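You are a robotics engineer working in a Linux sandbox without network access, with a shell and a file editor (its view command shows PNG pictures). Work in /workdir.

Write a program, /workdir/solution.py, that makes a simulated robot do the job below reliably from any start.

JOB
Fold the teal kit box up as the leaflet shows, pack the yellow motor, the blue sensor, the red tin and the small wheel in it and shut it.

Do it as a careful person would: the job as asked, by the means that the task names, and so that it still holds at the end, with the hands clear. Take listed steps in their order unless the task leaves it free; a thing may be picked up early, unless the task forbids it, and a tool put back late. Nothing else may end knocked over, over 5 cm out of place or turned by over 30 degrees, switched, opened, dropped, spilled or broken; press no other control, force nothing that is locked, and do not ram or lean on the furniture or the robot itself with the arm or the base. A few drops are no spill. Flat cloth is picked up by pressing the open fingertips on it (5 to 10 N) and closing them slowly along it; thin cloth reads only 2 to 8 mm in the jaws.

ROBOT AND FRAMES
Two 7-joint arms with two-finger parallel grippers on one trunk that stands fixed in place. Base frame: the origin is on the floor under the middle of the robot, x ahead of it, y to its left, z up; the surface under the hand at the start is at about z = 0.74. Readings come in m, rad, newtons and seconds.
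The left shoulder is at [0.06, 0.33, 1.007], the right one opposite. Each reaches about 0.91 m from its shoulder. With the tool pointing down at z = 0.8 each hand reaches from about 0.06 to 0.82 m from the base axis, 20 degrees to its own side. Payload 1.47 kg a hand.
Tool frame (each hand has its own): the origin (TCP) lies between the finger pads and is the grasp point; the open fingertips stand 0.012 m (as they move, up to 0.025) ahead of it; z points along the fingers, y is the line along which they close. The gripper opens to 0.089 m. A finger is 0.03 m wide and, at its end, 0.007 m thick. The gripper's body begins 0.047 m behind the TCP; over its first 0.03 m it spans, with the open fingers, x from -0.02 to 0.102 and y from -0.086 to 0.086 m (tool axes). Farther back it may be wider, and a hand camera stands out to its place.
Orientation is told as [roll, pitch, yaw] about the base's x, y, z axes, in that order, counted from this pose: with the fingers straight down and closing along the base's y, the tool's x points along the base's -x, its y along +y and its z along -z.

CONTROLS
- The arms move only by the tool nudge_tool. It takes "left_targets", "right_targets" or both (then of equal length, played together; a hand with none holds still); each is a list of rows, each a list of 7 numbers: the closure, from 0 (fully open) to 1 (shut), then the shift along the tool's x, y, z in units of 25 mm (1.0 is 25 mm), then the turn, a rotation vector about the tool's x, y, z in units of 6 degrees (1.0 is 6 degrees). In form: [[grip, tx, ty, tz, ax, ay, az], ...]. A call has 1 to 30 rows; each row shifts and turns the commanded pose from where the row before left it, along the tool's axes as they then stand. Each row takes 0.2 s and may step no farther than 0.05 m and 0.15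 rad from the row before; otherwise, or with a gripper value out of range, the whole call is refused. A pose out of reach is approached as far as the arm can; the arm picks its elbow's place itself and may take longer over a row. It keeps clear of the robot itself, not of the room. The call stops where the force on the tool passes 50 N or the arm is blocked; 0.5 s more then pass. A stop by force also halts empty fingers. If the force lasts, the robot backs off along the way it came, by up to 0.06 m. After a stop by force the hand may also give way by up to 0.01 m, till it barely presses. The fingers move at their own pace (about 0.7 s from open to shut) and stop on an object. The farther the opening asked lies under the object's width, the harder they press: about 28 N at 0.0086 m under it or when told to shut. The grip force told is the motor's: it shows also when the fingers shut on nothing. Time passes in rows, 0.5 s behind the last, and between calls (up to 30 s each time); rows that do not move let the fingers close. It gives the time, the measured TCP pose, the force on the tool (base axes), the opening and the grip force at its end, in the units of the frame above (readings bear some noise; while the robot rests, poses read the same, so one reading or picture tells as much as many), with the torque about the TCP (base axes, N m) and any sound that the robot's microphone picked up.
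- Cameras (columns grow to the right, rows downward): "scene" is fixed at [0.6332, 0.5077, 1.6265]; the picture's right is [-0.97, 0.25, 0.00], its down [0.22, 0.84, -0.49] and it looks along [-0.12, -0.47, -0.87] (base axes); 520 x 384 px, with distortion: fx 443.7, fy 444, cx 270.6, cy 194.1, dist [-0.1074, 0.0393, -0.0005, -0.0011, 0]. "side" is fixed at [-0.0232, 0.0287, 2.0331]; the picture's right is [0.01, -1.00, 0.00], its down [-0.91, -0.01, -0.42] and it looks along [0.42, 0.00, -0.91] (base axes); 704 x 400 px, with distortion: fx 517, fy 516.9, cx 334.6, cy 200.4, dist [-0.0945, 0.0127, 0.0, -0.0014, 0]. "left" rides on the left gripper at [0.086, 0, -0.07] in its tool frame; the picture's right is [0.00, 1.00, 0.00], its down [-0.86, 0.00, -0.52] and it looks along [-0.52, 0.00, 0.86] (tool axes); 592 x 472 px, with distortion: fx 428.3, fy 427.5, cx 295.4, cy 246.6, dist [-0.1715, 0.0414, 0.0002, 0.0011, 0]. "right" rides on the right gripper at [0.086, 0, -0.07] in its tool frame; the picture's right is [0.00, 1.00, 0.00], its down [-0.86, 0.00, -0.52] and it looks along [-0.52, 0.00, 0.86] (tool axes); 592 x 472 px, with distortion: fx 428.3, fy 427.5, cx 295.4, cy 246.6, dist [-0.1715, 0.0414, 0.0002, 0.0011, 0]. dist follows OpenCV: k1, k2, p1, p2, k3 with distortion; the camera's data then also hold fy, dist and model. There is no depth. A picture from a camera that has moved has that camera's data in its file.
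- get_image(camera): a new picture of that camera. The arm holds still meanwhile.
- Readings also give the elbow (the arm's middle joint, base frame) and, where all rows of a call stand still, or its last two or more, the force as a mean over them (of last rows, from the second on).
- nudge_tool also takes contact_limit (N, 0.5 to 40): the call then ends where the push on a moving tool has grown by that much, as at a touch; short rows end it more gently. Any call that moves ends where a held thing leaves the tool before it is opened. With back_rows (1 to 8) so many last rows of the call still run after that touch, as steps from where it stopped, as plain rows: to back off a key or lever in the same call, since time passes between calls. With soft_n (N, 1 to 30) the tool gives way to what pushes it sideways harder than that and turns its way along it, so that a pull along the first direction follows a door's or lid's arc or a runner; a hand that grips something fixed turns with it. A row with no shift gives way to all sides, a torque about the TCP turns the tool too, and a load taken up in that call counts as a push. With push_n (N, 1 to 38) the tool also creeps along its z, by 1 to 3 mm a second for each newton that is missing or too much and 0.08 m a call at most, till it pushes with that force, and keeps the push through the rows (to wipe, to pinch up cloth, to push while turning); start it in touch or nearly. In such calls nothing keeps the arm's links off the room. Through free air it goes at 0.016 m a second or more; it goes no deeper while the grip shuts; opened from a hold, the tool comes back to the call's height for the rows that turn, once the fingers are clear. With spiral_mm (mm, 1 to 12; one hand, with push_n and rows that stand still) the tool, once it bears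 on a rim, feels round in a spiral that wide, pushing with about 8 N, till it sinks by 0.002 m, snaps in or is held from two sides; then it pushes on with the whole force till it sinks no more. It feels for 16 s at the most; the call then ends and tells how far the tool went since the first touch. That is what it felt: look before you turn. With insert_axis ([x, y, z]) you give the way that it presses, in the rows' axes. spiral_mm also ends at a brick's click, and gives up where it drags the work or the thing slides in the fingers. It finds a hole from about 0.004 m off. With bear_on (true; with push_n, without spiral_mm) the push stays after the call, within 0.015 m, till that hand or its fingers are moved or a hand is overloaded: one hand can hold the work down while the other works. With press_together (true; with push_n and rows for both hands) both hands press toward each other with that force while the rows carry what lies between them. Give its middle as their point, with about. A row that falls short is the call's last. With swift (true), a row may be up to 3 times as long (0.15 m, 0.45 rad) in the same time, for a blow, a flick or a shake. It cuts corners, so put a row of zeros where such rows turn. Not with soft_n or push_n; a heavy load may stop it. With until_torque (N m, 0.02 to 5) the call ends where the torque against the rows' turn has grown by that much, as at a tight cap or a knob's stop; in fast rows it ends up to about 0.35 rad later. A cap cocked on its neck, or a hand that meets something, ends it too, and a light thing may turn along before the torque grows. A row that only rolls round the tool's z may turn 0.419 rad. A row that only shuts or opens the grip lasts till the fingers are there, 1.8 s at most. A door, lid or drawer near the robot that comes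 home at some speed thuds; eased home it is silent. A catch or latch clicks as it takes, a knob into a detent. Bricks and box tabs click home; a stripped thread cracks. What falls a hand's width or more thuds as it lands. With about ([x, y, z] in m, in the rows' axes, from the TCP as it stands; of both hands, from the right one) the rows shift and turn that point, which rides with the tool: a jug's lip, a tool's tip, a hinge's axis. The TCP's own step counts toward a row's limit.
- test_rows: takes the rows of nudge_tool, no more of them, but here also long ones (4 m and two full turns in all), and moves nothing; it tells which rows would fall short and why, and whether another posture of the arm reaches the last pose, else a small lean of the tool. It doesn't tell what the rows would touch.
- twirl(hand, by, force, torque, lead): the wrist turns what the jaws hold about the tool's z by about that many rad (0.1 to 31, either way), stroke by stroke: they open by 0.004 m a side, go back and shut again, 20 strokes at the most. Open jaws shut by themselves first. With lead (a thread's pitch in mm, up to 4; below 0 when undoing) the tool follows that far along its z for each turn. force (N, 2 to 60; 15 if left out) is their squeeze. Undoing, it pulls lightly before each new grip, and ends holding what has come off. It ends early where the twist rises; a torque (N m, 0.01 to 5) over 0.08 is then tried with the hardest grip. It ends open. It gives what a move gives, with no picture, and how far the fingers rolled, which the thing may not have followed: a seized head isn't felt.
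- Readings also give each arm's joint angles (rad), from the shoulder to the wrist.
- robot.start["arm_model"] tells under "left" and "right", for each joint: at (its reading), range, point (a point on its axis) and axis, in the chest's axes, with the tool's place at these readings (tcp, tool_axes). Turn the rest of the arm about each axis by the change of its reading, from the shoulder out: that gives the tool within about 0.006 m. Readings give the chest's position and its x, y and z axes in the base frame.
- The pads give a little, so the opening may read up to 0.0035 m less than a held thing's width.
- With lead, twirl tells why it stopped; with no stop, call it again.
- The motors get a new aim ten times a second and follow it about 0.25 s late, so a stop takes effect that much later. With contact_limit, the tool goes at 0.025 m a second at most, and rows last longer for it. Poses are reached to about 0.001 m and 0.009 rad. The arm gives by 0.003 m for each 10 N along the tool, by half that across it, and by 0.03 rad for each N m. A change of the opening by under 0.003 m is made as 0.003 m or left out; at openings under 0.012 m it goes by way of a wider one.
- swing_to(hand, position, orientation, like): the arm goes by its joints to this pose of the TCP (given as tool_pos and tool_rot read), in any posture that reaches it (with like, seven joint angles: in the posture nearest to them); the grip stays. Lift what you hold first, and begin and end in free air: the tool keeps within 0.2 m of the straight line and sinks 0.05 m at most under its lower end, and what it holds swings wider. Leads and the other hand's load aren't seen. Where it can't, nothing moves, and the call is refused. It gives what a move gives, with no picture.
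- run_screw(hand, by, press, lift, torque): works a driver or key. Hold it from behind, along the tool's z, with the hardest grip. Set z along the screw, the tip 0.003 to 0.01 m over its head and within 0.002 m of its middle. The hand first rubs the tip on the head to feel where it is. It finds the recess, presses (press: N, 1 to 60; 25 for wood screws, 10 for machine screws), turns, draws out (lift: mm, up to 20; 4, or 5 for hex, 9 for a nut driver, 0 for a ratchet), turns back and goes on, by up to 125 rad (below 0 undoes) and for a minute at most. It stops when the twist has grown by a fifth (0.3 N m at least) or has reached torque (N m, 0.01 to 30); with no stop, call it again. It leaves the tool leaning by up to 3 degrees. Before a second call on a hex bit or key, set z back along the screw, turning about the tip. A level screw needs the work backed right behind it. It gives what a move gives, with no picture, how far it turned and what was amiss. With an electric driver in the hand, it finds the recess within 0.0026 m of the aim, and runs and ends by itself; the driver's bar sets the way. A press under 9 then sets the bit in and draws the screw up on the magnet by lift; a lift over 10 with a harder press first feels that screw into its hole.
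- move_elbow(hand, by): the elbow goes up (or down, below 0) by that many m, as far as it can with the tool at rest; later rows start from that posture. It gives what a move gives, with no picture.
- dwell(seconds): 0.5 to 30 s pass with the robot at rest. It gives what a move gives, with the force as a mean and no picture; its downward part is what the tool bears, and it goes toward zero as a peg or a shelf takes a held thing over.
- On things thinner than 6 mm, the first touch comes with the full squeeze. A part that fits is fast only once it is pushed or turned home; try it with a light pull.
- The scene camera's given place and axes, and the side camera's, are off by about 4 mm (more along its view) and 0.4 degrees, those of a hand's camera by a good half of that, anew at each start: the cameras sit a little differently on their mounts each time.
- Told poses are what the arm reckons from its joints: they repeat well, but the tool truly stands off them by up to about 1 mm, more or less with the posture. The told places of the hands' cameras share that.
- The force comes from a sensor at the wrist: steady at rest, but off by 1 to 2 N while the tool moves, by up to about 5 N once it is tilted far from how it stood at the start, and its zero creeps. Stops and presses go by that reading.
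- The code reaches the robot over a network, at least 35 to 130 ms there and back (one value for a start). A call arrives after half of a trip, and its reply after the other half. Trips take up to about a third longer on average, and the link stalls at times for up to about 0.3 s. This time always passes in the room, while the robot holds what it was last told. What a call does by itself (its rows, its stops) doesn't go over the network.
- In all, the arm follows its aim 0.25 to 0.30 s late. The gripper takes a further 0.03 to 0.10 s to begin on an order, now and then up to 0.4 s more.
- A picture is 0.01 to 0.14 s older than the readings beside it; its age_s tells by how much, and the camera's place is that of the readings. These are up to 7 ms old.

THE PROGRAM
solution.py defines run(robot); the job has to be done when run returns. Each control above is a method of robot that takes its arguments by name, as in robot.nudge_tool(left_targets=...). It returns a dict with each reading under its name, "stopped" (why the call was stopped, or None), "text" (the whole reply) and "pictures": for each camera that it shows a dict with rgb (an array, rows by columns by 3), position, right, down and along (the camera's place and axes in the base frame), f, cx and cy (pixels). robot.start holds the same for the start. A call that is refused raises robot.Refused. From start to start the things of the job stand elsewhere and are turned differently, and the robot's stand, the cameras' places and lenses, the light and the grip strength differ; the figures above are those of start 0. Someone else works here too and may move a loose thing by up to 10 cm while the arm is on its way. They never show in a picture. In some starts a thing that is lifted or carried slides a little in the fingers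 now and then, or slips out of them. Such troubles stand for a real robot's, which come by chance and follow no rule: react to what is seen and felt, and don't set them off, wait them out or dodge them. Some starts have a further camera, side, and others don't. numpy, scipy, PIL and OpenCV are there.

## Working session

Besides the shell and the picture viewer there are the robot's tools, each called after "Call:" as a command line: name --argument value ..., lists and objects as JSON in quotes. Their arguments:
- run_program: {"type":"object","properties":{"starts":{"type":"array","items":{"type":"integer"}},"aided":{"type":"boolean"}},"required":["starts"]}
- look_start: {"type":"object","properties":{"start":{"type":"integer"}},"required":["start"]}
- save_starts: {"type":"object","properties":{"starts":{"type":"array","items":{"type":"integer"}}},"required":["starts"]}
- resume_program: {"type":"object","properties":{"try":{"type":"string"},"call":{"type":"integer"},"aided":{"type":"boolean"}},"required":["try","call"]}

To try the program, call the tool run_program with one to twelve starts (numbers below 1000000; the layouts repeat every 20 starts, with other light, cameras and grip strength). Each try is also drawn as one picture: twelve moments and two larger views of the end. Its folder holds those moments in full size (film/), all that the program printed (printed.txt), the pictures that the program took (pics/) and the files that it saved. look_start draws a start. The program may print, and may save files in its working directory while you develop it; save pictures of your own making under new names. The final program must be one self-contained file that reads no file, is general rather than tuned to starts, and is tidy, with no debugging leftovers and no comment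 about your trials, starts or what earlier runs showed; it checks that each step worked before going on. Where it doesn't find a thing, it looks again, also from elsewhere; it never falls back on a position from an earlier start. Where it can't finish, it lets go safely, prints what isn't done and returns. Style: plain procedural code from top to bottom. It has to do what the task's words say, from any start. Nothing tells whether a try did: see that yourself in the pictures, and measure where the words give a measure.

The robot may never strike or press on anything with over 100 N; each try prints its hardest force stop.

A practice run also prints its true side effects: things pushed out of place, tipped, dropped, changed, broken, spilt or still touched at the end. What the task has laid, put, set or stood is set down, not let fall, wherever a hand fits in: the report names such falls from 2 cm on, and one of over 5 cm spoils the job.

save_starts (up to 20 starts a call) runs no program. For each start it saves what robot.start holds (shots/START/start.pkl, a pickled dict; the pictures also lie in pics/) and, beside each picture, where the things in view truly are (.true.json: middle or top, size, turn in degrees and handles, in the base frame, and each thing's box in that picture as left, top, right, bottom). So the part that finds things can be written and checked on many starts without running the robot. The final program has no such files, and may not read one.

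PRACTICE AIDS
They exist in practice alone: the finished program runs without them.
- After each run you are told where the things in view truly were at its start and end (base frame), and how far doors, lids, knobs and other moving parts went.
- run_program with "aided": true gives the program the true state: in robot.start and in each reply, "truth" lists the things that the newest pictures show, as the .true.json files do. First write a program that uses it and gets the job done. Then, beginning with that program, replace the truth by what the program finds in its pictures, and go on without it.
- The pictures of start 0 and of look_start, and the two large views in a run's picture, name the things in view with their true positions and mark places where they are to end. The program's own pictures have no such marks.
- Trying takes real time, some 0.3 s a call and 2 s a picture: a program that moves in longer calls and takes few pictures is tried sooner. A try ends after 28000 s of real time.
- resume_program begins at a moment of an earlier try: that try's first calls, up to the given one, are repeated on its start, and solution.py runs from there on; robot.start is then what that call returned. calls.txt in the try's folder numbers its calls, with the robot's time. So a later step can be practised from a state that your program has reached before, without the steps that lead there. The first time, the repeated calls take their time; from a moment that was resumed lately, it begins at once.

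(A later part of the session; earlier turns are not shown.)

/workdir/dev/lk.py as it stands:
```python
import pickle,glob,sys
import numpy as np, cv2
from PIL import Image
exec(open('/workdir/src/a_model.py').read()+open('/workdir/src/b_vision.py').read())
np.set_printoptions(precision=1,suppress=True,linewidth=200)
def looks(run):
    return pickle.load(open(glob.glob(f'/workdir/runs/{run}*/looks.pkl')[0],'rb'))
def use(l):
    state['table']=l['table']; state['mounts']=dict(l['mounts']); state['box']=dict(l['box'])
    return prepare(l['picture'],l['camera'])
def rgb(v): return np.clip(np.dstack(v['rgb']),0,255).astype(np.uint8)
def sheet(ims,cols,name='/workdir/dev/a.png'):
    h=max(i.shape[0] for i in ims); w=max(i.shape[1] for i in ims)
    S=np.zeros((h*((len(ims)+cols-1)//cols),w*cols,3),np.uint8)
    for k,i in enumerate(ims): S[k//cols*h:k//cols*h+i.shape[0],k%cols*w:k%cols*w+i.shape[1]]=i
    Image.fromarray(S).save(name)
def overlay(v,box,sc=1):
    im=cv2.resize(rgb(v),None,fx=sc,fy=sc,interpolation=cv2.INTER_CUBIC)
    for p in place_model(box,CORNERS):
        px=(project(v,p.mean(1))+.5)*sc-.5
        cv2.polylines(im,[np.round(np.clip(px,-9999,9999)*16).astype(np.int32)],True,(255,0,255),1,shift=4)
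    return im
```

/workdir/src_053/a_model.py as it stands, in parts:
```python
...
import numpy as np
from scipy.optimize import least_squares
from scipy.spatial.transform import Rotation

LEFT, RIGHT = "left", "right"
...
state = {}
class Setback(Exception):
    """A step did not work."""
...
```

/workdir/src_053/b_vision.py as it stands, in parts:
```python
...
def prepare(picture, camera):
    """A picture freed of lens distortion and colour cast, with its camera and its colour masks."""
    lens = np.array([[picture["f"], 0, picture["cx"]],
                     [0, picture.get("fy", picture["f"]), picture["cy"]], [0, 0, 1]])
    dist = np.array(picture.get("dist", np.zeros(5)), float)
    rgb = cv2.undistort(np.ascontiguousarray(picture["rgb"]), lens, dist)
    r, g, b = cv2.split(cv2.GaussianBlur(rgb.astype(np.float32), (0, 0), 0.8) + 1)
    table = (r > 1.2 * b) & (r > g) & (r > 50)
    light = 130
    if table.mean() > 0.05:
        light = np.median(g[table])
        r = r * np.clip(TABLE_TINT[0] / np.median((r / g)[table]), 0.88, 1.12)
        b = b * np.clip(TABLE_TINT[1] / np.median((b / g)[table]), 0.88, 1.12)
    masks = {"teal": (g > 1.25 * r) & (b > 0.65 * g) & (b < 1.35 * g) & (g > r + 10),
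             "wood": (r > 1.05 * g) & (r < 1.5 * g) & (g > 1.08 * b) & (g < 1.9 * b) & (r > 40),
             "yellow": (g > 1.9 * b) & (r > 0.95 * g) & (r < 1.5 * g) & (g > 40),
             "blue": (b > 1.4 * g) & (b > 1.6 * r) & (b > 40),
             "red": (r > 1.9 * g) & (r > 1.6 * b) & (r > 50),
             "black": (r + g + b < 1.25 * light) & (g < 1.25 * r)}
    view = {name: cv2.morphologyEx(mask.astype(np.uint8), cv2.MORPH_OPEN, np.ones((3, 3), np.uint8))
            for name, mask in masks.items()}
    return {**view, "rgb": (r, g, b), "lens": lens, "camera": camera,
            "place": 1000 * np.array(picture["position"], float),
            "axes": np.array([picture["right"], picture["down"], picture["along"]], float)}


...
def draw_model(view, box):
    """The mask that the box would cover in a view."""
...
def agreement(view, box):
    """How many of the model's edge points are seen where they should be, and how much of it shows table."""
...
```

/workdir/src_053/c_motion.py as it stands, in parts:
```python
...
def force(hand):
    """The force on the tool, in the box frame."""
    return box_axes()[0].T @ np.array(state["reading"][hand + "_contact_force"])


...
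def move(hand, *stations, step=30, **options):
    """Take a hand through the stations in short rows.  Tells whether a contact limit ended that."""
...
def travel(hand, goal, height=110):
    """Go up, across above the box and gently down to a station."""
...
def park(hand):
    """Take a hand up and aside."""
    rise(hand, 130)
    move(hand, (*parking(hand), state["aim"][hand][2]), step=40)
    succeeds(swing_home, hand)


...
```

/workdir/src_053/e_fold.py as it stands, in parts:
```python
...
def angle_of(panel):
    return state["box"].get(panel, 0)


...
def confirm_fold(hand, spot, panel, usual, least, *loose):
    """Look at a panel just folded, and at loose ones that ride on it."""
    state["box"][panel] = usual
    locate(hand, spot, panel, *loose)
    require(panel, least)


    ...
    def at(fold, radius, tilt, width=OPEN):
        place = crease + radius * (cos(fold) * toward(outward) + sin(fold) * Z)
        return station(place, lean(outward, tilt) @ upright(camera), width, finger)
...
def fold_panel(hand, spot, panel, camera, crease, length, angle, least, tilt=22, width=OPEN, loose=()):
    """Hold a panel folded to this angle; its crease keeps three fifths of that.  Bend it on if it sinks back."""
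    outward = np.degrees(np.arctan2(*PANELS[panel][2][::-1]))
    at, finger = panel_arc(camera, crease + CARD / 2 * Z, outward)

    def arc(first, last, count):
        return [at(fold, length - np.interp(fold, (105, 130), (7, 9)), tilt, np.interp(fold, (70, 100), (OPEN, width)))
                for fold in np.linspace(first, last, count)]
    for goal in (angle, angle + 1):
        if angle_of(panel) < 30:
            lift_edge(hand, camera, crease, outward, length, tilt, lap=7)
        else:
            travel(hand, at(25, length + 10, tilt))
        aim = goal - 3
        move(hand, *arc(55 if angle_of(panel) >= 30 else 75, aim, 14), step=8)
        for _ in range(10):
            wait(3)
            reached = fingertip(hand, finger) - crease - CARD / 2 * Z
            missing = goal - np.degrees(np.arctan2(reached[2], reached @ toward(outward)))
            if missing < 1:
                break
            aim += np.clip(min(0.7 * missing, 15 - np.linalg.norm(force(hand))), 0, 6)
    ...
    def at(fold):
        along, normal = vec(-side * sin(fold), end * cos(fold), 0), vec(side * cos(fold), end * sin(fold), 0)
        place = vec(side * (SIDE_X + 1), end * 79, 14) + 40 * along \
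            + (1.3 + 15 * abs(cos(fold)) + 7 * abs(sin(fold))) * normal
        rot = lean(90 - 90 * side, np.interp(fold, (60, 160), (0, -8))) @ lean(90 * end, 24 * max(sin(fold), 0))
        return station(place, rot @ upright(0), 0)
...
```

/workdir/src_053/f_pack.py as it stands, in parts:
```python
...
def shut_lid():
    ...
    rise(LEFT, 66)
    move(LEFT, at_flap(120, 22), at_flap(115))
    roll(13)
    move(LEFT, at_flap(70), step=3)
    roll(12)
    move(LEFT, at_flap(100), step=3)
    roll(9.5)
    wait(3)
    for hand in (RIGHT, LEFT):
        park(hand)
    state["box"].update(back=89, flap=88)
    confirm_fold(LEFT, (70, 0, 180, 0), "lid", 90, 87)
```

```bash
cd /workdir && diff <(sed -n '/^def panel_arc/,/^def ear(/p' runs/049_start13/solution.py) <(sed -n '/^def panel_arc/,/^def ear(/p' src/e_fold.py); for r in 049_start13 053_start13 053_start10 053_start19; do echo "# $r"; awk '/== fold_lid_edges/{p=1} /== raise_back_wall/{p=0} p' runs/$r/log.txt | grep "lift_edge>move\|LOCATE" | sed 's/fold_panel>lift_edge>move//; s/([lr]\[[^]]*\])//; s/o89//' | cut -c1-100 | head -52; done
```

```text
11,12c11,12
< def lift_edge(hand, camera, crease, outward, length, tilt=22, most=16, clear=8):
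<     """Press an open finger on a flat panel's edge and lift that by friction, until the pad is behind it."""
---
> def lift_edge(hand, camera, crease, outward, length, tilt=22, lap=10, most=16, clear=8):
>     """Press an open finger on a flat panel's edge and lift that by friction, until the pad laps behind it."""
28c28
<     move(hand, *[at(a, np.interp(a, (40, 70), (radius, length - 10)), np.interp(a, (27, 43), (3, tilt)))
---
>     move(hand, *[at(a, np.interp(a, (33, 55), (radius, length - lap)), np.interp(a, (27, 43), (3, tilt)))
38c38
<         return [at(fold, length - 9, tilt, np.interp(fold, (70, 100), (OPEN, width)))
---
>         return [at(fold, length - np.interp(fold, (105, 130), (7, 9)), tilt, np.interp(fold, (70, 100), (OPEN, width)))
42c42
<             lift_edge(hand, camera, crease, outward, length, tilt)
---
>             lift_edge(hand, camera, crease, outward, length, tilt, lap=7)
# 049_start13
  LOCATE 319 153/0.000 err(0.6,0.1,0.0) 
322  r[  98.5 -238.3    1.9] F[ 0.1 -0.1 -0.1]  d(-1,-0,-0.0)
323  r[  89.2 -238.3    3.7] F[ 7.2 -0.  -0.3]  d(-1,-0,-0.0) fw=3
324  r[  89.2 -238.3    3.7] F[ 7.5  0.1 -0.7]  d(-1,-0,-0.0)
325  r[  89.  -238.5    4.6] F[ 9.2  0.6 -1. ]  d(-1,-0,-0.0)
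326  r[  88.5 -238.5    8.7] F[ 9.3  0.6 -1.7]  d(-1,-0,-0.0) fw=10
327  r[  88.4 -238.5    8.9] F[11.3 -0.2 -1.2]  d(-1,-0,-0.0)
328  r[  88.1 -238.7    9.5] F[12.2 -0.  -1.2]  d(-1,-0,-0.0)
329  r[  86.6 -238.8   14.3] F[11.5 -0.1 -1.3]  d(-1,-0,-0.0) fw=17
330  r[  85.9 -238.7   14.9] F[13.2 -0.8 -0.7]  d(-1,-0,-0.0)
331  r[  85.3 -238.9   15.1] F[14.4 -0.5 -0.1]  d(-0,-0,-0.5) fw=18
332  r[  82.5 -239.1   21.4] F[12.9 -0.7  1.3]  d(-0,-0,-0.5) fw=27
333  r[  82.2 -239.2   21.5] F[13.7 -0.7  2.2]  d(-0,-0,-0.5)
334  r[  81.6 -239.    22.3] F[14.4 -1.8  3.7]  d(-1,-0,-0.7) fw=29
335  r[  67.5 -239.2   54.9] F[ 8.4 -1.5  5.4]  d(-1,-0,-0.7) fw=60
  LOCATE 346 145/0.000 err(0.9,0.2,0.2) fw 94/94
349  r[ -97.3 -238.8    2. ] F[0.1 0.1 0.7]  d(-1,-0,-0.2)
350  r[ -89.6 -239.1    1.4] F[-9.3  2.2  5.4]  d(-1,-0,-0.2)
351  r[ -89.6 -239.1    1.3] F[-9.3  2.   5.5]  d(-1,-0,-0.2)
352  r[ -89.2 -239.4    4.3] F[-9.3  2.8 -0.6]  d(-1,-0,-0.0) nw=4
353  r[ -89.2 -239.6    3.6] F[-10.6   2.2   0. ]  d(-1,-0,-0.0)
354  r[ -88.2 -239.9    3.3] F[-12.6   0.4   0.3]  d(-1,-0,0.4)
355  r[ -87.1 -240.5    7.2] F[-11.7   0.8  -1.4]  d(-1,-0,0.4) nw=8
356  r[ -86.5 -240.9    7. ] F[-13.5   0.4  -0.3]  d(-1,0,0.7)
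357  r[ -85.6 -240.9    5.9] F[-14.2  -0.1  -0.3]  d(-1,0,0.9) nw=6
358  r[ -83.5 -241.    12.2] F[-13.8  -2.   -1. ]  d(-1,0,1.3) nw=14
359  r[ -83.1 -241.4   11.6] F[-15.5  -2.4   0. ]  d(-1,1,1.3)
360  r[ -63.9 -241.3   34.7] F[-16.   -6.   14.9]  d(-1,1,1.6) nw=54
  LOCATE 373 144/0.000 err(0.8,0.1,0.1) nw 91/90
  LOCATE 388 146/0.000 err(0.4,0.2,0.2) nw 95/95
391  r[   0.5 -294.2    2.1] F[ 0.1 -0.1 -0.5] o88 d(-0,0,0.1)
392  r[   1.1 -287.5    1.6] F[  0.9 -10.9  -0.5]  d(-0,0,0.1)
393  r[   1.  -287.5    2. ] F[  1.1 -11.   -0.3]  d(-0,0,0.1)
394  r[   0.9 -287.2    6.5] F[  0.8 -11.2  -0.6]  d(-0,0,0.1) flap=6
395  r[   0.9 -287.1    6.3] F[  0.2 -13.6  -0.2]  d(-0,0,0.1)
396  r[   0.8 -286.1   11.4] F[  0.3 -13.6  -0.5]  d(-0,0,0.1) flap=12
397  r[   0.8 -286.    11.5] F[  0.8 -15.9  -0.2]  d(-0,0,0.1)
398  r[   1.  -283.4   18.9] F[  0.1 -16.6   2.3]  d(-0,0,0.1) flap=23
399  r[   0.5 -258.8   48.5] F[-1.  -3.6  0.4]  d(-0,1,-0.2) flap=70
  LOCATE 408 142/0.002 err(1.0,-1.2,0.2) flap 60/56
# 053_start13
  LOCATE 289 146/0.000 err(0.6,0.7,0.1) 
292   r[  99.7 -238.9    2.2] F[ 0.1 -0.1  0. ]  d(-1,-1,-0.1)
293   r[  89.4 -239.5    3.4] F[ 6.3 -0.2 -0.7]  d(-1,-1,-0.1) fw=2
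294   r[  89.4 -239.5    3.4] F[ 6.  -0.3 -0.7]  d(-1,-1,-0.1)
295   r[  89.3 -239.3    4.2] F[ 8.8 -0.5 -0.4]  d(-1,-1,-0.1)
296   r[  89.3 -239.3    4.2] F[ 8.8 -0.6 -0.6]  d(-1,-1,-0.1)
297   r[  88.9 -239.6    8.8] F[ 9.9 -0.5 -1.5]  d(-1,-1,-0.1) fw=9
298   r[  88.6 -239.7    9.2] F[11.9  0.1 -1.2]  d(-1,-1,-0.1)
299   r[  88.5 -239.8    9.2] F[11.9 -0.  -1.1]  d(-1,-1,-0.1)
300   r[  87.2 -239.6   13.7] F[11.7  0.2 -1.3]  d(-1,-1,-0.1) fw=16
301   r[  86.5 -239.8   14.7] F[13.3 -1.1  0.3]  d(-1,-1,-0.1)
302   r[  85.7 -240.5   14.4] F[14.3 -0.8  0.3]  d(-0,-0,-0.6)
303   r[  82.8 -240.    21.3] F[12.9 -2.1  1.2]  d(-0,-0,-0.6) fw=26
304   r[  82.1 -240.3   21.7] F[14.5 -1.9  2.4]  d(-0,-0,-0.6)
305   r[  82.  -240.3   21.8] F[15.  -1.8  2.7]  d(-0,-0,-0.6) fw=28
306   r[  62.  -239.4   52.6] F[ 0.3  0.1 -0.6]  d(-0,-0,-0.6) fw=16
  LOCATE 315 147/0.000 err(-0.2,0.9,0.2) fw 15/16
318   r[  99.  -238.4    2.3] F[ 0.2 -0.1 -0.2]  d(0,-1,-0.2)
319   r[  87.7 -238.9    2.8] F[2.6 0.  0.6]  d(0,-1,-0.2)
320   r[  87.7 -238.9    2.5] F[3.  0.  0.6]  d(0,-1,-0.2)
321   r[  87.1 -239.     3.9] F[ 6.8 -0.1  0.8]  d(0,-1,-0.2) fw=19
322   r[  86.7 -238.8    5. ] F[ 8.4 -1.   1.9]  d(0,-1,-0.2) fw=21
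323   r[  84.9 -238.9    9.3] F[8.  0.4 1.2]  d(0,-1,-0.2) fw=26
324   r[  84.2 -238.8   10.5] F[10.4 -0.   2.5]  d(0,-1,-0.2) fw=28
325   r[  84.3 -238.8   10.5] F[10.8 -0.   2.7]  d(0,-1,-0.2)
326   r[  82.2 -238.9   14.4] F[10.1 -0.1  2.5]  d(0,-1,-0.2) inner=92 fw=34
327   r[  81.8 -238.9   14.8] F[11.4 -1.3  4.1]  d(0,-1,-0.2)
328   r[  78.  -238.9   19.4] F[10.9 -1.1  3.8]  d(0,-1,-0.2) fw=42
329   r[  63.8 -238.9   51.6] F[ 3.4 -0.8 -3. ]  d(0,-1,-0.2) fw=67
  LOCATE 342 142/0.000 err(-0.1,1.0,0.1) fw 96/95
345   r[ -98.3 -237.7    2.1] F[ 0.4  0.  -0.1]  d(0,-1,-0.1)
346   r[ -89.3 -237.6    1.6] F[-7.2  3.3  3.2]  d(0,-1,-0.1)
347   r[ -89.3 -237.6    1.5] F[-7.2  3.   3.2]  d(0,-1,-0.1)
348   r[ -89.2 -237.6    1.2] F[-11.2   1.4   6.8]  d(0,-1,-0.1)
349   r[ -89.  -237.8    4.4] F[-9.   3.3 -1.1]  d(0,-1,0.1) nw=4
350   r[ -88.3 -238.2    2.9] F[-11.    1.4  -0.6]  d(0,-1,0.1) nw=2
351   r[ -87.6 -238.7    3. ] F[-11.4   1.6  -0.5]  d(-1,-1,0.3)
352   r[ -86.5 -239.     8. ] F[-11.3   1.9  -1.3]  d(-1,-1,0.5) nw=9
353   r[ -85.7 -239.2    7. ] F[-13.3   0.1  -0.2]  d(-1,-1,0.9)
354   r[ -84.6 -239.5    5.9] F[-14.2  -0.6  -0.1]  d(-1,-0,1.1) nw=7
355   r[ -82.6 -240.    12.2] F[-14.1   0.3  -1. ]  d(-1,-0,1.1) nw=14
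356   r[ -82.2 -240.1   11.8] F[-14.8  -0.   -0.2]  d(-1,-0,1.5)
357   r[ -81.1 -240.4   10.9] F[-15.5  -2.3   0.1]  d(-1,-0,1.8)
358   r[ -57.6 -238.    36. ] F[ 0.1  0.  -0.2]  d(-1,-0,1.8) nw=12
  LOCATE 367 149/0.000 err(0.1,0.4,-0.1) nw 11/12
370   r[ -99.  -237.2    2. ] F[ 0.3 -0.2 -0.2]  d(-0,-0,0.1)
371   r[ -88.5 -237.7    1.4] F[-4.9  0.9  2. ]  d(-0,-0,0.1)
372   r[ -88.5 -237.7    1.3] F[-4.9  0.7  2.4]  d(-0,-0,0.1)
373   r[ -88.4 -237.7    1.2] F[-9.2 -0.7  3.5]  d(-0,-0,0.1)
374   r[ -87.6 -238.     4.4] F[-8.5 -0.2  0.7]  d(-0,-0,0.1) nw=16
375   r[ -87.8 -237.9    3.8] F[-12.7   1.9   1.5]  d(-0,-0,0.1)
376   r[ -86.4 -238.1    8.1] F[-11.9   2.1   1.7]  d(-0,-0,0.1) nw=21
# 053_start10
  LOCATE 264 148/0.000 err(0.7,-0.5,-0.2) 
267   r[  99.5 -238.8    1.9] F[ 0.2 -0.3 -0.1]  d(-1,1,0.2)
268   r[  89.3 -238.5    3.7] F[ 6.9 -0.4  0. ]  d(-1,1,0.2) fw=3
269   r[  89.3 -238.5    3.7] F[ 6.6 -0.1 -0.2]  d(-1,1,0.2)
270   r[  89.3 -238.5    4.2] F[ 9.7 -0.9 -0.6]  d(-1,1,0.2)
271   r[  88.6 -238.7    8.7] F[ 9.3 -1.  -1.3]  d(-1,1,0.2) fw=9
272   r[  88.2 -238.9    9.1] F[10.4 -0.3 -0.8]  d(-1,1,0.2)
273   r[  87.1 -239.3    9.5] F[11.5 -0.8 -0.9]  d(-1,1,-0.2)
274   r[  85.6 -239.4   13.3] F[11.1 -1.3 -1.7]  d(-1,1,-0.2) fw=15
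275   r[  84.6 -239.8   14.2] F[12.9 -1.3 -0.7]  d(-1,1,-0.7) fw=17
276   r[  83.3 -240.    14.8] F[13.9 -1.6  0.5]  d(-1,1,-0.7)
277   r[  80.9 -239.9   20.7] F[12.6 -2.7  1.8]  d(-1,1,-0.7) fw=27
278   r[  80.6 -240.    20.8] F[14.  -1.5  2.2]  d(-1,1,-0.7)
279   r[  62.  -238.3   52.6] F[ 0.1 -0.3 -0.1]  d(-1,1,-0.7) fw=12
  LOCATE 288 148/0.000 err(0.3,-0.1,-0.2) fw 12/12
291   r[  98.1 -239.3    2.5] F[ 0.2 -0.5  0. ]  d(-0,0,0.2)
292   r[  88.6 -239.4    3.3] F[ 5.4 -0.8  0.5]  d(-0,0,0.2)
293   r[  88.6 -239.4    3.3] F[ 5.2 -0.9  0.7]  d(-0,0,0.2)
294   r[  88.2 -239.4    5.1] F[ 8.9 -1.3  1.2]  d(-0,0,0.2) fw=16
295   r[  87.7 -239.3    5.9] F[ 9.3 -0.4  1.3]  d(-0,0,0.2)
296   r[  86.6 -239.3    8.7] F[ 7.7 -1.1  0.7]  d(-0,0,0.2) fw=22
297   r[  86.2 -239.5   10.4] F[11.  -0.6  1.9]  d(-0,0,0.2) fw=24
298   r[  86.  -239.5   10.6] F[11.7 -0.9  2.1]  d(-0,0,0.2)
299   r[  83.7 -239.8   15.1] F[10.4 -0.9  1.9]  d(-0,0,0.2) fw=31
300   r[  82.9 -239.6   15.9] F[12.9 -0.3  3.4]  d(-0,0,0.2) fw=32
301   r[  82.5 -239.6   16.2] F[14.2 -0.7  4.4]  d(-0,0,0.2)
302   r[  79.1 -239.7   21.2] F[12.2 -0.6  4.2]  d(-0,0,0.2) fw=41
303   r[  62.5 -239.2   51.4] F[ 3.5  0.3 -3. ]  d(-0,0,0.2) fw=69
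  LOCATE 314 150/0.000 err(0.7,-0.6,-0.4) fw 95/95
317   r[ -98.3 -238.     2.5] F[ 0.2 -0.4  0.2]  d(-1,1,0.4)
318   r[ -89.  -238.5    1.9] F[-8.1  1.9  4.3]  d(-1,1,0.4)
319   r[ -88.9 -238.5    1.8] F[-8.   1.5  4.5]  d(-1,1,0.4)
320   r[ -88.9 -238.5    1.7] F[-9.6  2.7  5.7]  d(-1,1,0.4)
321   r[ -88.5 -238.6    4.3] F[-8.5  1.8 -0.5]  d(-1,1,0.4) nw=3
322   r[ -87.8 -239.     3.6] F[-10.    2.3   0.2]  d(-1,1,0.4)
323   r[ -87.3 -239.3    3.5] F[-11.2   1.    0.5]  d(-1,1,0.6)
324   r[ -86.1 -239.2    7.6] F[-10.8   1.2  -0.7]  d(-1,1,0.9) nw=8
325   r[ -84.3 -240.2    6.1] F[-13.6  -0.6   0.2]  d(-1,1,1.2) nw=6
326   r[ -83.6 -240.4    5.8] F[-14.3  -1.8   0. ]  d(-1,1,1.5)
327   r[ -81.6 -240.5   11. ] F[-14.3  -1.7  -0.4]  d(-1,1,1.6) nw=13
328   r[ -81.1 -240.7   10.7] F[-15.2  -2.    0.1]  d(-1,2,1.9)
329   r[ -58.5 -239.    36.1] F[ 0.3 -0.3 -0.1]  d(-1,2,2.3) nw=9
  LOCATE 342 142/0.000 err(1.0,-0.4,-0.3) nw 8/9
345   r[ -98.5 -237.9    2.6] F[ 0.1 -0.4  0. ]  d(-1,0,0.3)
346   r[ -88.6 -238.5    2. ] F[-6.7  0.7  3.2]  d(-1,0,0.3)
347   r[ -88.5 -238.5    2. ] F[-6.7  0.8  3. ]  d(-1,0,0.3)
348   r[ -88.5 -238.5    1.7] F[-8.8 -0.4  4.9]  d(-1,0,0.3)
349   r[ -88.4 -238.4    1.5] F[-10.6   0.2   6.2]  d(-1,0,0.3)
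350   r[ -88.  -238.4    4.2] F[-8.9  0.8  0.8]  d(-1,0,0.3) nw=12
351   r[ -88.1 -238.5    3.4] F[-12.8   0.7   2. ]  d(-1,0,0.3)
352   r[ -87.  -238.7    8.4] F[-11.8   1.5   1.4]  d(-1,0,0.3) nw=18
353   r[ -86.6 -239.     7.5] F[-14.8   0.2   2.8]  d(-1,0,0.5)
# 053_start19
  LOCATE 288 150/0.000 err(1.9,0.4,-0.7) 
291   r[  98.8 -237.3    2.1] F[ 0.4 -0.1  0.2]  d(-2,-0,0.7)
292   r[  90.2 -237.9    3.5] F[ 8.8  0.7 -0.5]  d(-2,-0,0.7) fw=2
293   r[  90.1 -238.     3.9] F[ 8.8  0.3 -0.4]  d(-2,-0,0.7)
294   r[  89.8 -237.9    4.4] F[10.   0.4 -0.4]  d(-2,-0,0.7)
295   r[  89.2 -237.9    8.3] F[10.6  0.5 -1.2]  d(-2,-0,0.7) fw=8
296   r[  89.2 -238.     8.9] F[11.9  0.3 -1.1]  d(-2,-0,0.7)
297   r[  89.1 -238.     8.9] F[11.6  0.4 -1. ]  d(-2,-0,0.7)
298   r[  87.8 -237.9   13.4] F[11.7 -1.2 -1.4]  d(-2,-0,0.4) fw=15
299   r[  86.6 -238.2   14.6] F[13.7 -0.5 -0.4]  d(-1,-0,0.1) fw=17
300   r[  86.2 -238.3   14.9] F[15.2 -1.8  0.2]  d(-1,-0,-0.1)
301   r[  83.  -238.7   21.6] F[13.  -1.8  1.5]  d(-1,-0,-0.1) fw=27
302   r[  82.7 -238.7   22.1] F[13.9 -2.1  2.2]  d(-1,-0,-0.1)
303   r[  82.4 -238.4   22.2] F[14.9 -2.4  2.9]  d(-1,-0,-0.1) fw=29
304   r[  66.8 -238.5   56.4] F[ 7.4 -1.4  4.9]  d(-1,-0,-0.1) fw=62
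  LOCATE 315 150/0.000 err(1.5,0.8,-0.4) fw 94/94
318   r[ -98.2 -237.6    2.1] F[ 0.5 -0.3  0.5]  d(-1,-1,0.4)
319   r[ -89.  -238.1    1.1] F[-5.7  2.3  3.1]  d(-1,-1,0.4)
320   r[ -88.9 -238.1    1.1] F[-5.7  2.   3.2]  d(-1,-1,0.4)
321   r[ -88.8 -238.     0.9] F[-9.4  0.5  6.7]  d(-1,-1,0.4)
322   r[ -88.6 -238.     3.5] F[-9.3  2.5 -0.5]  d(-2,-1,0.6) nw=3
323   r[ -87.6 -238.7    3. ] F[-10.3   3.   -0.4]  d(-1,-1,0.8)
324   r[ -87.2 -238.9    2.7] F[-12.1   0.9   0.4]  d(-2,-1,0.9)
325   r[ -86.4 -239.1    6.8] F[-12.    1.2  -0.9]  d(-2,-1,1.2) nw=8
326   r[ -84.6 -239.9    5.9] F[-13.1  -1.5  -0.6]  d(-2,-1,1.4)
327   r[ -84.3 -239.9    5.8] F[-14.3  -0.6   0.3]  d(-2,-0,1.8)
328   r[ -82.5 -240.4   10.4] F[-14.5  -2.1  -0.6]  d(-2,-0,2.0) nw=12
329   r[ -81.8 -240.2   10.5] F[-15.3  -2.2  -0.3]  d(-2,-0,2.3)
330   r[ -57.3 -238.1   36.1] F[ 0.3 -0.4  0. ]  d(-2,0,2.3)
  LOCATE 339 144/0.000 err(1.9,0.7,-0.5) nw 11/12
342   r[ -97.6 -238.     2.1] F[ 0.2 -0.4  0.2]  d(-2,-1,0.5)
343   r[ -88.1 -238.2    1.6] F[-7.  -1.4  4.8]  d(-2,-1,0.5)
344   r[ -88.1 -238.2    1.6] F[-6.9 -1.1  4.7]  d(-2,-1,0.5)
345   r[ -88.  -238.2    1.5] F[-10.3  -0.4   7.3]  d(-2,-1,0.5)
346   r[ -87.5 -238.4    4.5] F[-8.3  1.2  1.3]  d(-2,-1,0.5) nw=15
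347   r[ -87.4 -238.4    4.2] F[-12.6   2.7   2.7]  d(-2,-0,0.7)
348   r[ -85.8 -238.6    8.8] F[-11.9   3.2   2.5]  d(-2,-0,0.7) nw=22
349   r[ -85.9 -238.7    8.5] F[-13.9   1.    3.4]  d(-2,-0,0.7)
350   r[ -85.6 -238.7    7.3] F[-15.1   1.2   3.9]  d(-3,-0,0.8) nw=20
351   r[ -81.9 -239.1   14.1] F[-14.5   1.1   4.1]  d(-3,0,1.1) nw=29
352   r[ -58.8 -238.5   34.4] F[-2.6 -0.4 -1.5]  d(-3,0,1.1) nw=71
  LOCATE 363 144/0.000 err(1.6,0.6,-0.6) nw 94/94
366   r[  -1.5 -294.8    2.2] F[-0.2  0.1  0.6] o88 d(-2,-1,0.6)
367   r[  -0.7 -287.5    2.1] F[ -0.6 -13.    1.2]  d(-2,-1,0.6)
368   r[  -0.8 -287.4    2.1] F[ -0.5 -12.9   1.1]  d(-2,-1,0.6)
369   r[  -0.9 -287.2    5.8] F[  0.  -13.1  -0.3]  d(-2,-1,0.6) flap=5
370   r[  -0.9 -286.3   11.1] F[  0.1 -13.1  -0.3]  d(-2,-0,0.6) flap=12
371   r[  -1. -286.   11.] F[  1.2 -15.5   0.7]  d(-2,-0,0.6)
372   r[  -1.1 -282.8   19.7] F[ -0.1 -15.8   3. ]  d(-2,0,0.6) flap=24
373   r[  -0.3 -263.2   54.5] F[-4.7 -6.3  7.7] o90 d(-2,0,0.7) flap=69
  LOCATE 382 143/0.002 err(2.2,-0.3,-0.5) flap 59/56
```

```bash
cd /workdir && for s in 10 13 17 19; do tail -12 runs/053_start$s/log.txt | grep "LOCATE\|ALL" | cut -c1-200; done; cat > dev/t5.py <<'E'
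from lk import *
ims=[]
for s in (10,13,17,19):
    L=[l for l in looks(f'053_start{s}') if l['camera']!='scene']
    l=L[-1]; v=use(l); t=l['true']; print(s,l['n'],{k:round(x) for k,x in l['box'].items()},'\n  T',{k:round(x) for k,x in t.items()})
    ims.append(overlay(v,t))
sheet(ims,2)
E
cd dev && python3 t5.py
```

```text
  LOCATE 531 15/0.000 err(0.8,3.0,0.6) lid 91/93
ALL fs=91 ns=90 ffe=90 nfe=90 fbe=91 nbe=90 front=90 rim=87 inner=92 back=88 lid=93 flap=87 fw=95 nw=93
  LOCATE 555 91/0.018 err(0.3,2.3,0.6) lid 89/92
ALL fs=91 ns=90 ffe=90 nfe=90 fbe=91 nbe=90 front=90 rim=86 inner=93 back=88 lid=92 flap=88 fw=95 nw=94
  LOCATE 541 94/0.017 err(0.6,1.8,0.5) lid 90/92
ALL fs=91 ns=90 ffe=90 nfe=90 fbe=90 nbe=90 front=90 rim=87 inner=92 back=88 lid=92 flap=88 fw=94 nw=95
  LOCATE 528 95/0.019 err(1.3,-3.2,-0.6) lid 120/92
ALL fs=91 ns=90 ffe=90 nfe=90 fbe=90 nbe=90 front=90 rim=86 inner=93 back=88 lid=92 flap=87 fw=94 nw=94
10 530 {'x': 466, 'y': 0, 'yaw': 1, 'far front ear': 91, 'far back ear': 97, 'far side': 91, 'near front ear': 92, 'near back ear': 95, 'near side': 90, 'inner': 90, 'front': 90, 'rim': 90, 'far wing': 95, 'near wing': 94, 'flap': 88, 'lid': 90, 'back': 89} 
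  T {'x': 466, 'y': 2, 'yaw': 1, 'far side': 91, 'near side': 90, 'far front ear': 90, 'near front ear': 90, 'far back ear': 91, 'near back ear': 90, 'front': 90, 'rim': 87, 'inner': 92, 'back': 88, 'lid': 93, 'flap': 87, 'far wing': 95, 'near wing': 93}
13 555 {'x': 418, 'y': 1, 'yaw': 2, 'near front ear': 92, 'near back ear': 94, 'near side': 90, 'far front ear': 90, 'far back ear': 97, 'far side': 91, 'inner': 90, 'front': 90, 'rim': 90, 'far wing': 96, 'near wing': 94, 'flap': 88, 'lid': 90, 'back': 89} 
  T {'x': 418, 'y': 2, 'yaw': 2, 'far side': 91, 'near side': 90, 'far front ear': 90, 'near front ear': 90, 'far back ear': 91, 'near back ear': 90, 'front': 90, 'rim': 86, 'inner': 93, 'back': 88, 'lid': 92, 'flap': 88, 'far wing': 95, 'near wing': 94}
17 541 {'x': 370, 'y': -1, 'yaw': 1, 'near front ear': 91, 'near back ear': 95, 'near side': 90, 'far front ear': 92, 'far back ear': 95, 'far side': 91, 'inner': 90, 'front': 90, 'rim': 90, 'far wing': 95, 'near wing': 95, 'flap': 88, 'lid': 90, 'back': 89} 
  T {'x': 370, 'y': 1, 'yaw': 1, 'far side': 91, 'near side': 90, 'far front ear': 90, 'near front ear': 90, 'far back ear': 90, 'near back ear': 90, 'front': 90, 'rim': 87, 'inner': 92, 'back': 88, 'lid': 92, 'flap': 88, 'far wing': 94, 'near wing': 95}
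19 528 {'x': 416, 'y': 2, 'yaw': 2, 'near front ear': 90, 'near back ear': 94, 'near side': 90, 'far front ear': 92, 'far back ear': 97, 'far side': 91, 'inner': 90, 'front': 90, 'rim': 90, 'far wing': 94, 'near wing': 94, 'flap': 88, 'lid': 90, 'back': 89} 
  T {'x': 415, 'y': 3, 'yaw': 2, 'far side': 91, 'near side': 90, 'far front ear': 90, 'near front ear': 90, 'far back ear': 90, 'near back ear': 90, 'front': 90, 'rim': 86, 'inner': 93, 'back': 88, 'lid': 92, 'flap': 87, 'far wing': 94, 'near wing': 94}
```

View /workdir/dev/a.png

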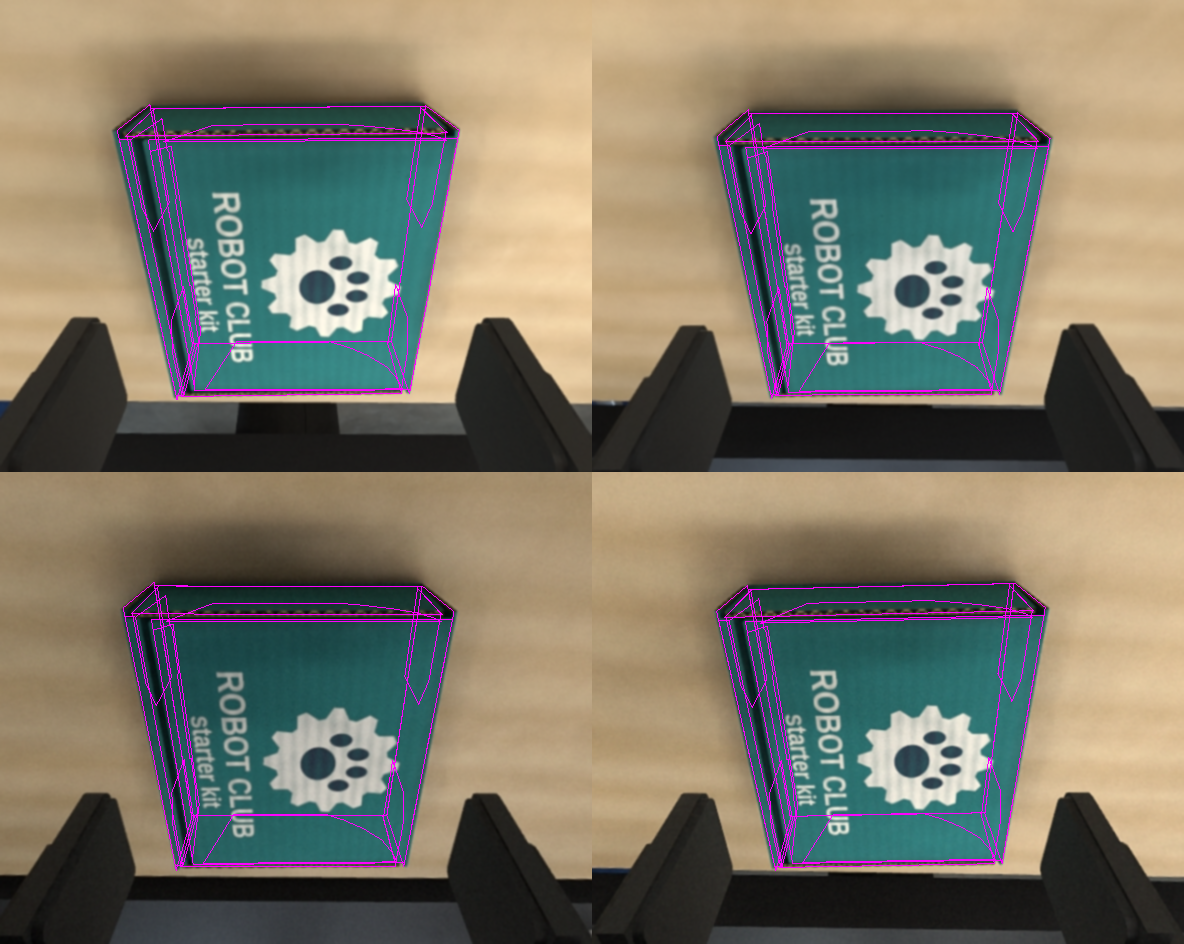

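```bash
cd /workdir && python3 - <<'E'
import re
def sub(f,a,b):
    s=open(f).read(); assert s.count(a)==1,(f,a,s.count(a)); open(f,'w').write(s.replace(a,b))
sub('src/a_model.py','from scipy.optimize import least_squares\n','from scipy.ndimage import binary_fill_holes\nfrom scipy.optimize import least_squares\n')
sub('src/b_vision.py','''            for name, mask in masks.items()}
''','''            for name, mask in masks.items()}
    view["wood"][binary_fill_holes(view["teal"])] = 0  # the print on the lid is not table
''')
sub('src/e_fold.py','''def lift_edge(hand, camera, crease, outward, length, tilt=22, lap=10, most=16, clear=8):
    """Press an open finger on a flat panel's edge and lift that by friction, until the pad laps behind it."""''',
'''def lift_edge(hand, camera, crease, outward, length, tilt=22, most=16, clear=8):
    """Press an open finger on a flat panel's edge and lift that by friction.  Tells whether it stayed on."""''')
sub('src/e_fold.py','''    move(hand, *[at(a, np.interp(a, (33, 55), (radius, length - lap)), np.interp(a, (27, 43), (3, tilt)))
                 for a in np.linspace(30, 70, 14)], step=6)
''','''    easing, lap = ((40, 70), 10) if tilt else ((33, 55), 7)  # an upright pad lets the edge slide less
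    move(hand, *[at(a, np.interp(a, easing, (radius, length - lap)), np.interp(a, (27, 43), (3, tilt)))
                 for a in np.linspace(30, 70, 14)], step=6)
    return np.linalg.norm(force(hand)) > 1.6
''')
sub('src/e_fold.py','''        if angle_of(panel) < 30:
            lift_edge(hand, camera, crease, outward, length, tilt, lap=7)
        else:
            travel(hand, at(25, length + 10, tilt))
''','''        if angle_of(panel) >= 30:
            travel(hand, at(25, length + 10, tilt))
        elif not any(lift_edge(hand, camera, crease, outward, length, tilt) for _ in range(3)):
            raise Setback(f"the {panel} slid off the finger")
''')
sub('src/f_pack.py','''    for hand in (RIGHT, LEFT):
        park(hand)
    state["box"].update(back=89, flap=88)
    confirm_fold(LEFT, (70, 0, 180, 0), "lid", 90, 87)
''','''    for hand in (RIGHT, LEFT):
        park(hand)
    state["box"].update(back=89, flap=88)
    confirm_fold(RIGHT, (0, -100, 180, -90), "lid", 90, 85)
''')
E
cat > dev/t5.py <<'E'
from lk import *
import glob
# bare/edges of every hand-camera look with the true box, with the new mask
for r in sorted(glob.glob('/workdir/runs/053*')):
    out=[]
    for l in looks(r.split('/')[-1]):
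        if l['camera']=='scene' or 'panels' not in l: continue
        v=use(l); out.append('%d/%.3f'%agreement(v,{**l['box'],**l['true']}))
    print(r[-8:],' '.join(out))
E
cd dev && python3 t5.py; grep -h "raise_front_wall>lift_edge\|raise_back_wall>lift_edge" ../runs/053*/log.txt ../runs/049*/log.txt | grep "F\[" | awk '{print}' | grep "inner=\(5\|6\|7\)\|lid=\(4\|5\|6\|7\)" | cut -c1-150
```

```text
_start10 99/0.000 110/0.000 226/0.000 157/0.000 165/0.000 194/0.001 173/0.001 183/0.001 94/0.013 168/0.009 204/0.001 180/0.000 168/0.000 145/0.000 144/0.000 141/0.001 139/0.000 132/0.001 127/0.008 217/0.000 217/0.000 46/0.102 126/0.005 128/0.006 125/0.006 122/0.007 123/0.000
_start13 146/0.000 143/0.001 260/0.001 148/0.000 147/0.000 168/0.000 185/0.000 171/0.001 168/0.001 109/0.013 156/0.007 226/0.000 183/0.000 159/0.000 151/0.000 145/0.000 143/0.000 147/0.000 146/0.000 112/0.013 229/0.001 214/0.001 53/0.103 138/0.003 134/0.004 137/0.002 134/0.003 135/0.001 79/0.017
_start17 126/0.000 132/0.002 228/0.000 145/0.000 149/0.000 153/0.000 158/0.001 152/0.001 152/0.002 100/0.013 146/0.016 209/0.001 169/0.000 150/0.000 141/0.000 153/0.000 142/0.000 129/0.004 150/0.003 119/0.011 239/0.002 207/0.001 52/0.118 128/0.004 111/0.006 127/0.005 113/0.006 181/0.002 101/0.016
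_start19 118/0.000 134/0.000 242/0.000 137/0.000 146/0.000 150/0.000 170/0.001 166/0.001 179/0.001 102/0.007 145/0.009 237/0.000 163/0.000 150/0.000 145/0.000 145/0.000 139/0.000 146/0.001 106/0.013 224/0.001 207/0.001 52/0.102 128/0.006 135/0.005 133/0.004 119/0.006 107/0.001 89/0.018
178 raise_front_wall>lift_edge>move l[ -0.5 113.1  58.3] F[-0.4  2.3 -0.1] o89 (r[-1.2 -1.9 36.1]) d(1,-3,0.2) front=6 inner=52
405 raise_back_wall>lift_edge>move (l[-2.2  4.4 32.1]) r[  -1.2 -242.6   20.4] F[  0.5 -11.6   0.9] o89 d(-1,0,-0.2) lid=6 flap=80
408 raise_back_wall>lift_edge>move (l[-2.   4.8 32.2]) r[  -0.3 -142.1  152.6] F[ 0.4 -1.5 -0.5] o89 d(-1,0,-0.2) lid=53 flap=55
202 raise_front_wall>lift_edge>move l[ -0.1 113.7  57.9] F[0.1 2.8 0.5] o89 (r[-2.7 -3.2 38.4]) d(-0,-2,-0.0) front=6 rim=9 inner=52
430 raise_back_wall>lift_edge>move (l[-2.5  6.1 33.4]) r[   0.4 -243.4   19.5] F[  0.1 -12.2   0.5] o89 d(-0,0,-0.6) lid=6 flap=81
433 raise_back_wall>lift_edge>move (l[-2.4  6.2 33.3]) r[   0.1 -143.4  152.4] F[-0.  -1.3 -1. ] o89 d(-0,0,-0.6) lid=53 flap=56
204 raise_front_wall>lift_edge>move l[  0.4 113.9  58.1] F[ 0.1  2.4 -0.3] o89 (r[-2.  -2.7 39.2]) d(0,-1,0.0) front=7 rim=8 inner=53
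416 raise_back_wall>lift_edge>move (l[-1.6  4.8 31.9]) r[  -0.2 -241.9   20.1] F[ -0.1 -13.6   1. ] o89 d(-1,2,-0.2) lid=7 flap=80
419 raise_back_wall>lift_edge>move (l[-1.6  5.  31.7]) r[  -0.4 -142.7  152.9] F[-0.  -1.5 -0.4] o89 d(-0,1,-0.2) lid=51 flap=55
200 raise_front_wall>lift_edge>move l[  0.6 114.1  58. ] F[0.  2.4 0.2] o89 (r[-2.9 -2.3 38.8]) d(1,-1,0.5) front=6 rim=8 inner=53
403 raise_back_wall>lift_edge>move (l[-0.9  6.1 31.2]) r[   0.2 -243.    19.6] F[  0.4 -12.1   0.9] o89 d(-1,0,0.5) lid=6 flap=80
406 raise_back_wall>lift_edge>move (l[-1.4  5.8 31.4]) r[  -0.3 -142.2  152.8] F[-0.9 -1.1 -0.5] o89 d(-1,-0,0.5) lid=53 flap=56
222 raise_front_wall>lift_edge>move l[  0.5 117.5  61.3] F[-2.4  7.   7.6] o90 d(1,-3,0.2) rim=12 inner=57
429 raise_back_wall>lift_edge>move r[   0.5 -243.5   19.4] F[-0.2 -9.5  0.2] o89 d(-1,0,-0.3) lid=5 flap=81
432 raise_back_wall>lift_edge>move r[   0.3 -143.7  151.5] F[-0.7 -1.4 -0.5] o89 d(-1,-0,-0.3) lid=53 flap=56
213 raise_front_wall>lift_edge>move l[  0.9 145.9  11.8] F[ 0.1 12.4  1.1] o89 d(2,-1,0.2) rim=5 inner=5
217 raise_front_wall>lift_edge>move l[ -0.3 114.7  58.6] F[-0.   0.8 -0.4] o89 d(2,-2,0.4) front=7 rim=8 inner=50
400 raise_back_wall>lift_edge>move r[  -1.4 -243.1   20.4] F[  0.4 -15.2   1.1] o89 d(1,-0,-0.3) lid=7 flap=80
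403 raise_back_wall>lift_edge>move r[  -0.6 -143.4  152.3] F[ 0.8 -1.8 -0.3] o89 d(1,-0,-0.3) lid=52 flap=56
221 raise_front_wall>lift_edge>move l[  0.3 113.7  58.6] F[ 0.1  3.1 -0.2] o89 d(0,-2,0.5) front=4 rim=9 inner=55
421 raise_back_wall>lift_edge>move r[  -0.4 -243.4   19.5] F[  0.6 -13.1   0.9] o89 d(-1,-0,0.5) lid=6 flap=81
424 raise_back_wall>lift_edge>move r[  -0.2 -142.7  152.2] F[ 0.6 -0.9 -0.3] o89 d(-1,-1,0.5) lid=54 flap=56
192 raise_front_wall>lift_edge>move l[  1.1 118.4  61.8] F[-2.6  7.   7.7] o89 d(-0,-4,0.0) rim=12 inner=52
385 raise_back_wall>lift_edge>move r[   0.8 -241.5   20. ] F[  1.  -11.    0.6] o89 d(0,2,0.3) lid=6 flap=81
388 raise_back_wall>lift_edge>move r[   0.1 -142.1  152.8] F[ 0.6 -1.8  0.3] o89 d(0,1,-0.7) lid=54 flap=54
```

```bash
cd /workdir && awk '/== raise_back_wall/{p=1} /== motor/{p=0} p' runs/053_start13/log.txt | grep LOCATE; cat > dev/t5.py <<'E'
from lk import *
ims=[]
for l in looks('053_start13'):
    if l['camera']=='scene' or 'panels' not in l: continue
    v=use(l); b={**l['box'],**l['true']}; e,bare=agreement(v,b)
    if bare>0.012:
        print(l['n'],l['panels'],e,bare,{k:round(x) for k,x in b.items()})
        im=overlay(v,b); inside=cv2.erode(draw_model(v,b),np.ones((7,7),np.uint8))
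        im[(inside&v['wood'])>0]=(255,0,0); ims.append(im)
sheet(ims,2)
E
cd dev && python3 t5.py
```

```text
  LOCATE 424 223/0.001 err(0.6,-0.2,0.2) 
  LOCATE 439 232/0.001 err(-0.1,0.8,-0.3) lid 30/32
  LOCATE 450 158/0.001 err(0.2,1.5,0.1) back 48/79 lid 37/36
207 ('front', 'rim', 'inner') 109 0.012677841949570362 {'x': 417, 'y': -103, 'yaw': -1, 'near front ear': 92, 'near back ear': -18, 'near side': 89, 'far front ear': 90, 'far back ear': -31, 'far side': 92, 'inner': 27, 'front': 36, 'rim': 1, 'back': 0, 'lid': 0, 'flap': 0, 'far wing': 0, 'near wing': 0}
409 ('flap',) 112 0.01325922245683766 {'x': 418, 'y': 3, 'yaw': 2, 'near front ear': 90, 'near back ear': 91, 'near side': 90, 'far front ear': 90, 'far back ear': 93, 'far side': 91, 'inner': 92, 'front': 90, 'rim': 88, 'far wing': 95, 'near wing': 94, 'flap': 56, 'back': 0, 'lid': 0}
450 ('back', 'lid') 53 0.10336520913935324 {'x': 418, 'y': 0, 'yaw': 1, 'near front ear': 90, 'near back ear': 91, 'near side': 90, 'far front ear': 90, 'far back ear': 93, 'far side': 91, 'inner': 92, 'front': 90, 'rim': 87, 'far wing': 95, 'near wing': 94, 'flap': 55, 'lid': 36, 'back': 79}
555 ('lid',) 79 0.016793756853944047 {'x': 418, 'y': 2, 'yaw': 2, 'near front ear': 90, 'near back ear': 90, 'near side': 90, 'far front ear': 90, 'far back ear': 91, 'far side': 91, 'inner': 93, 'front': 90, 'rim': 86, 'far wing': 95, 'near wing': 94, 'flap': 88, 'lid': 92, 'back': 88}
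```

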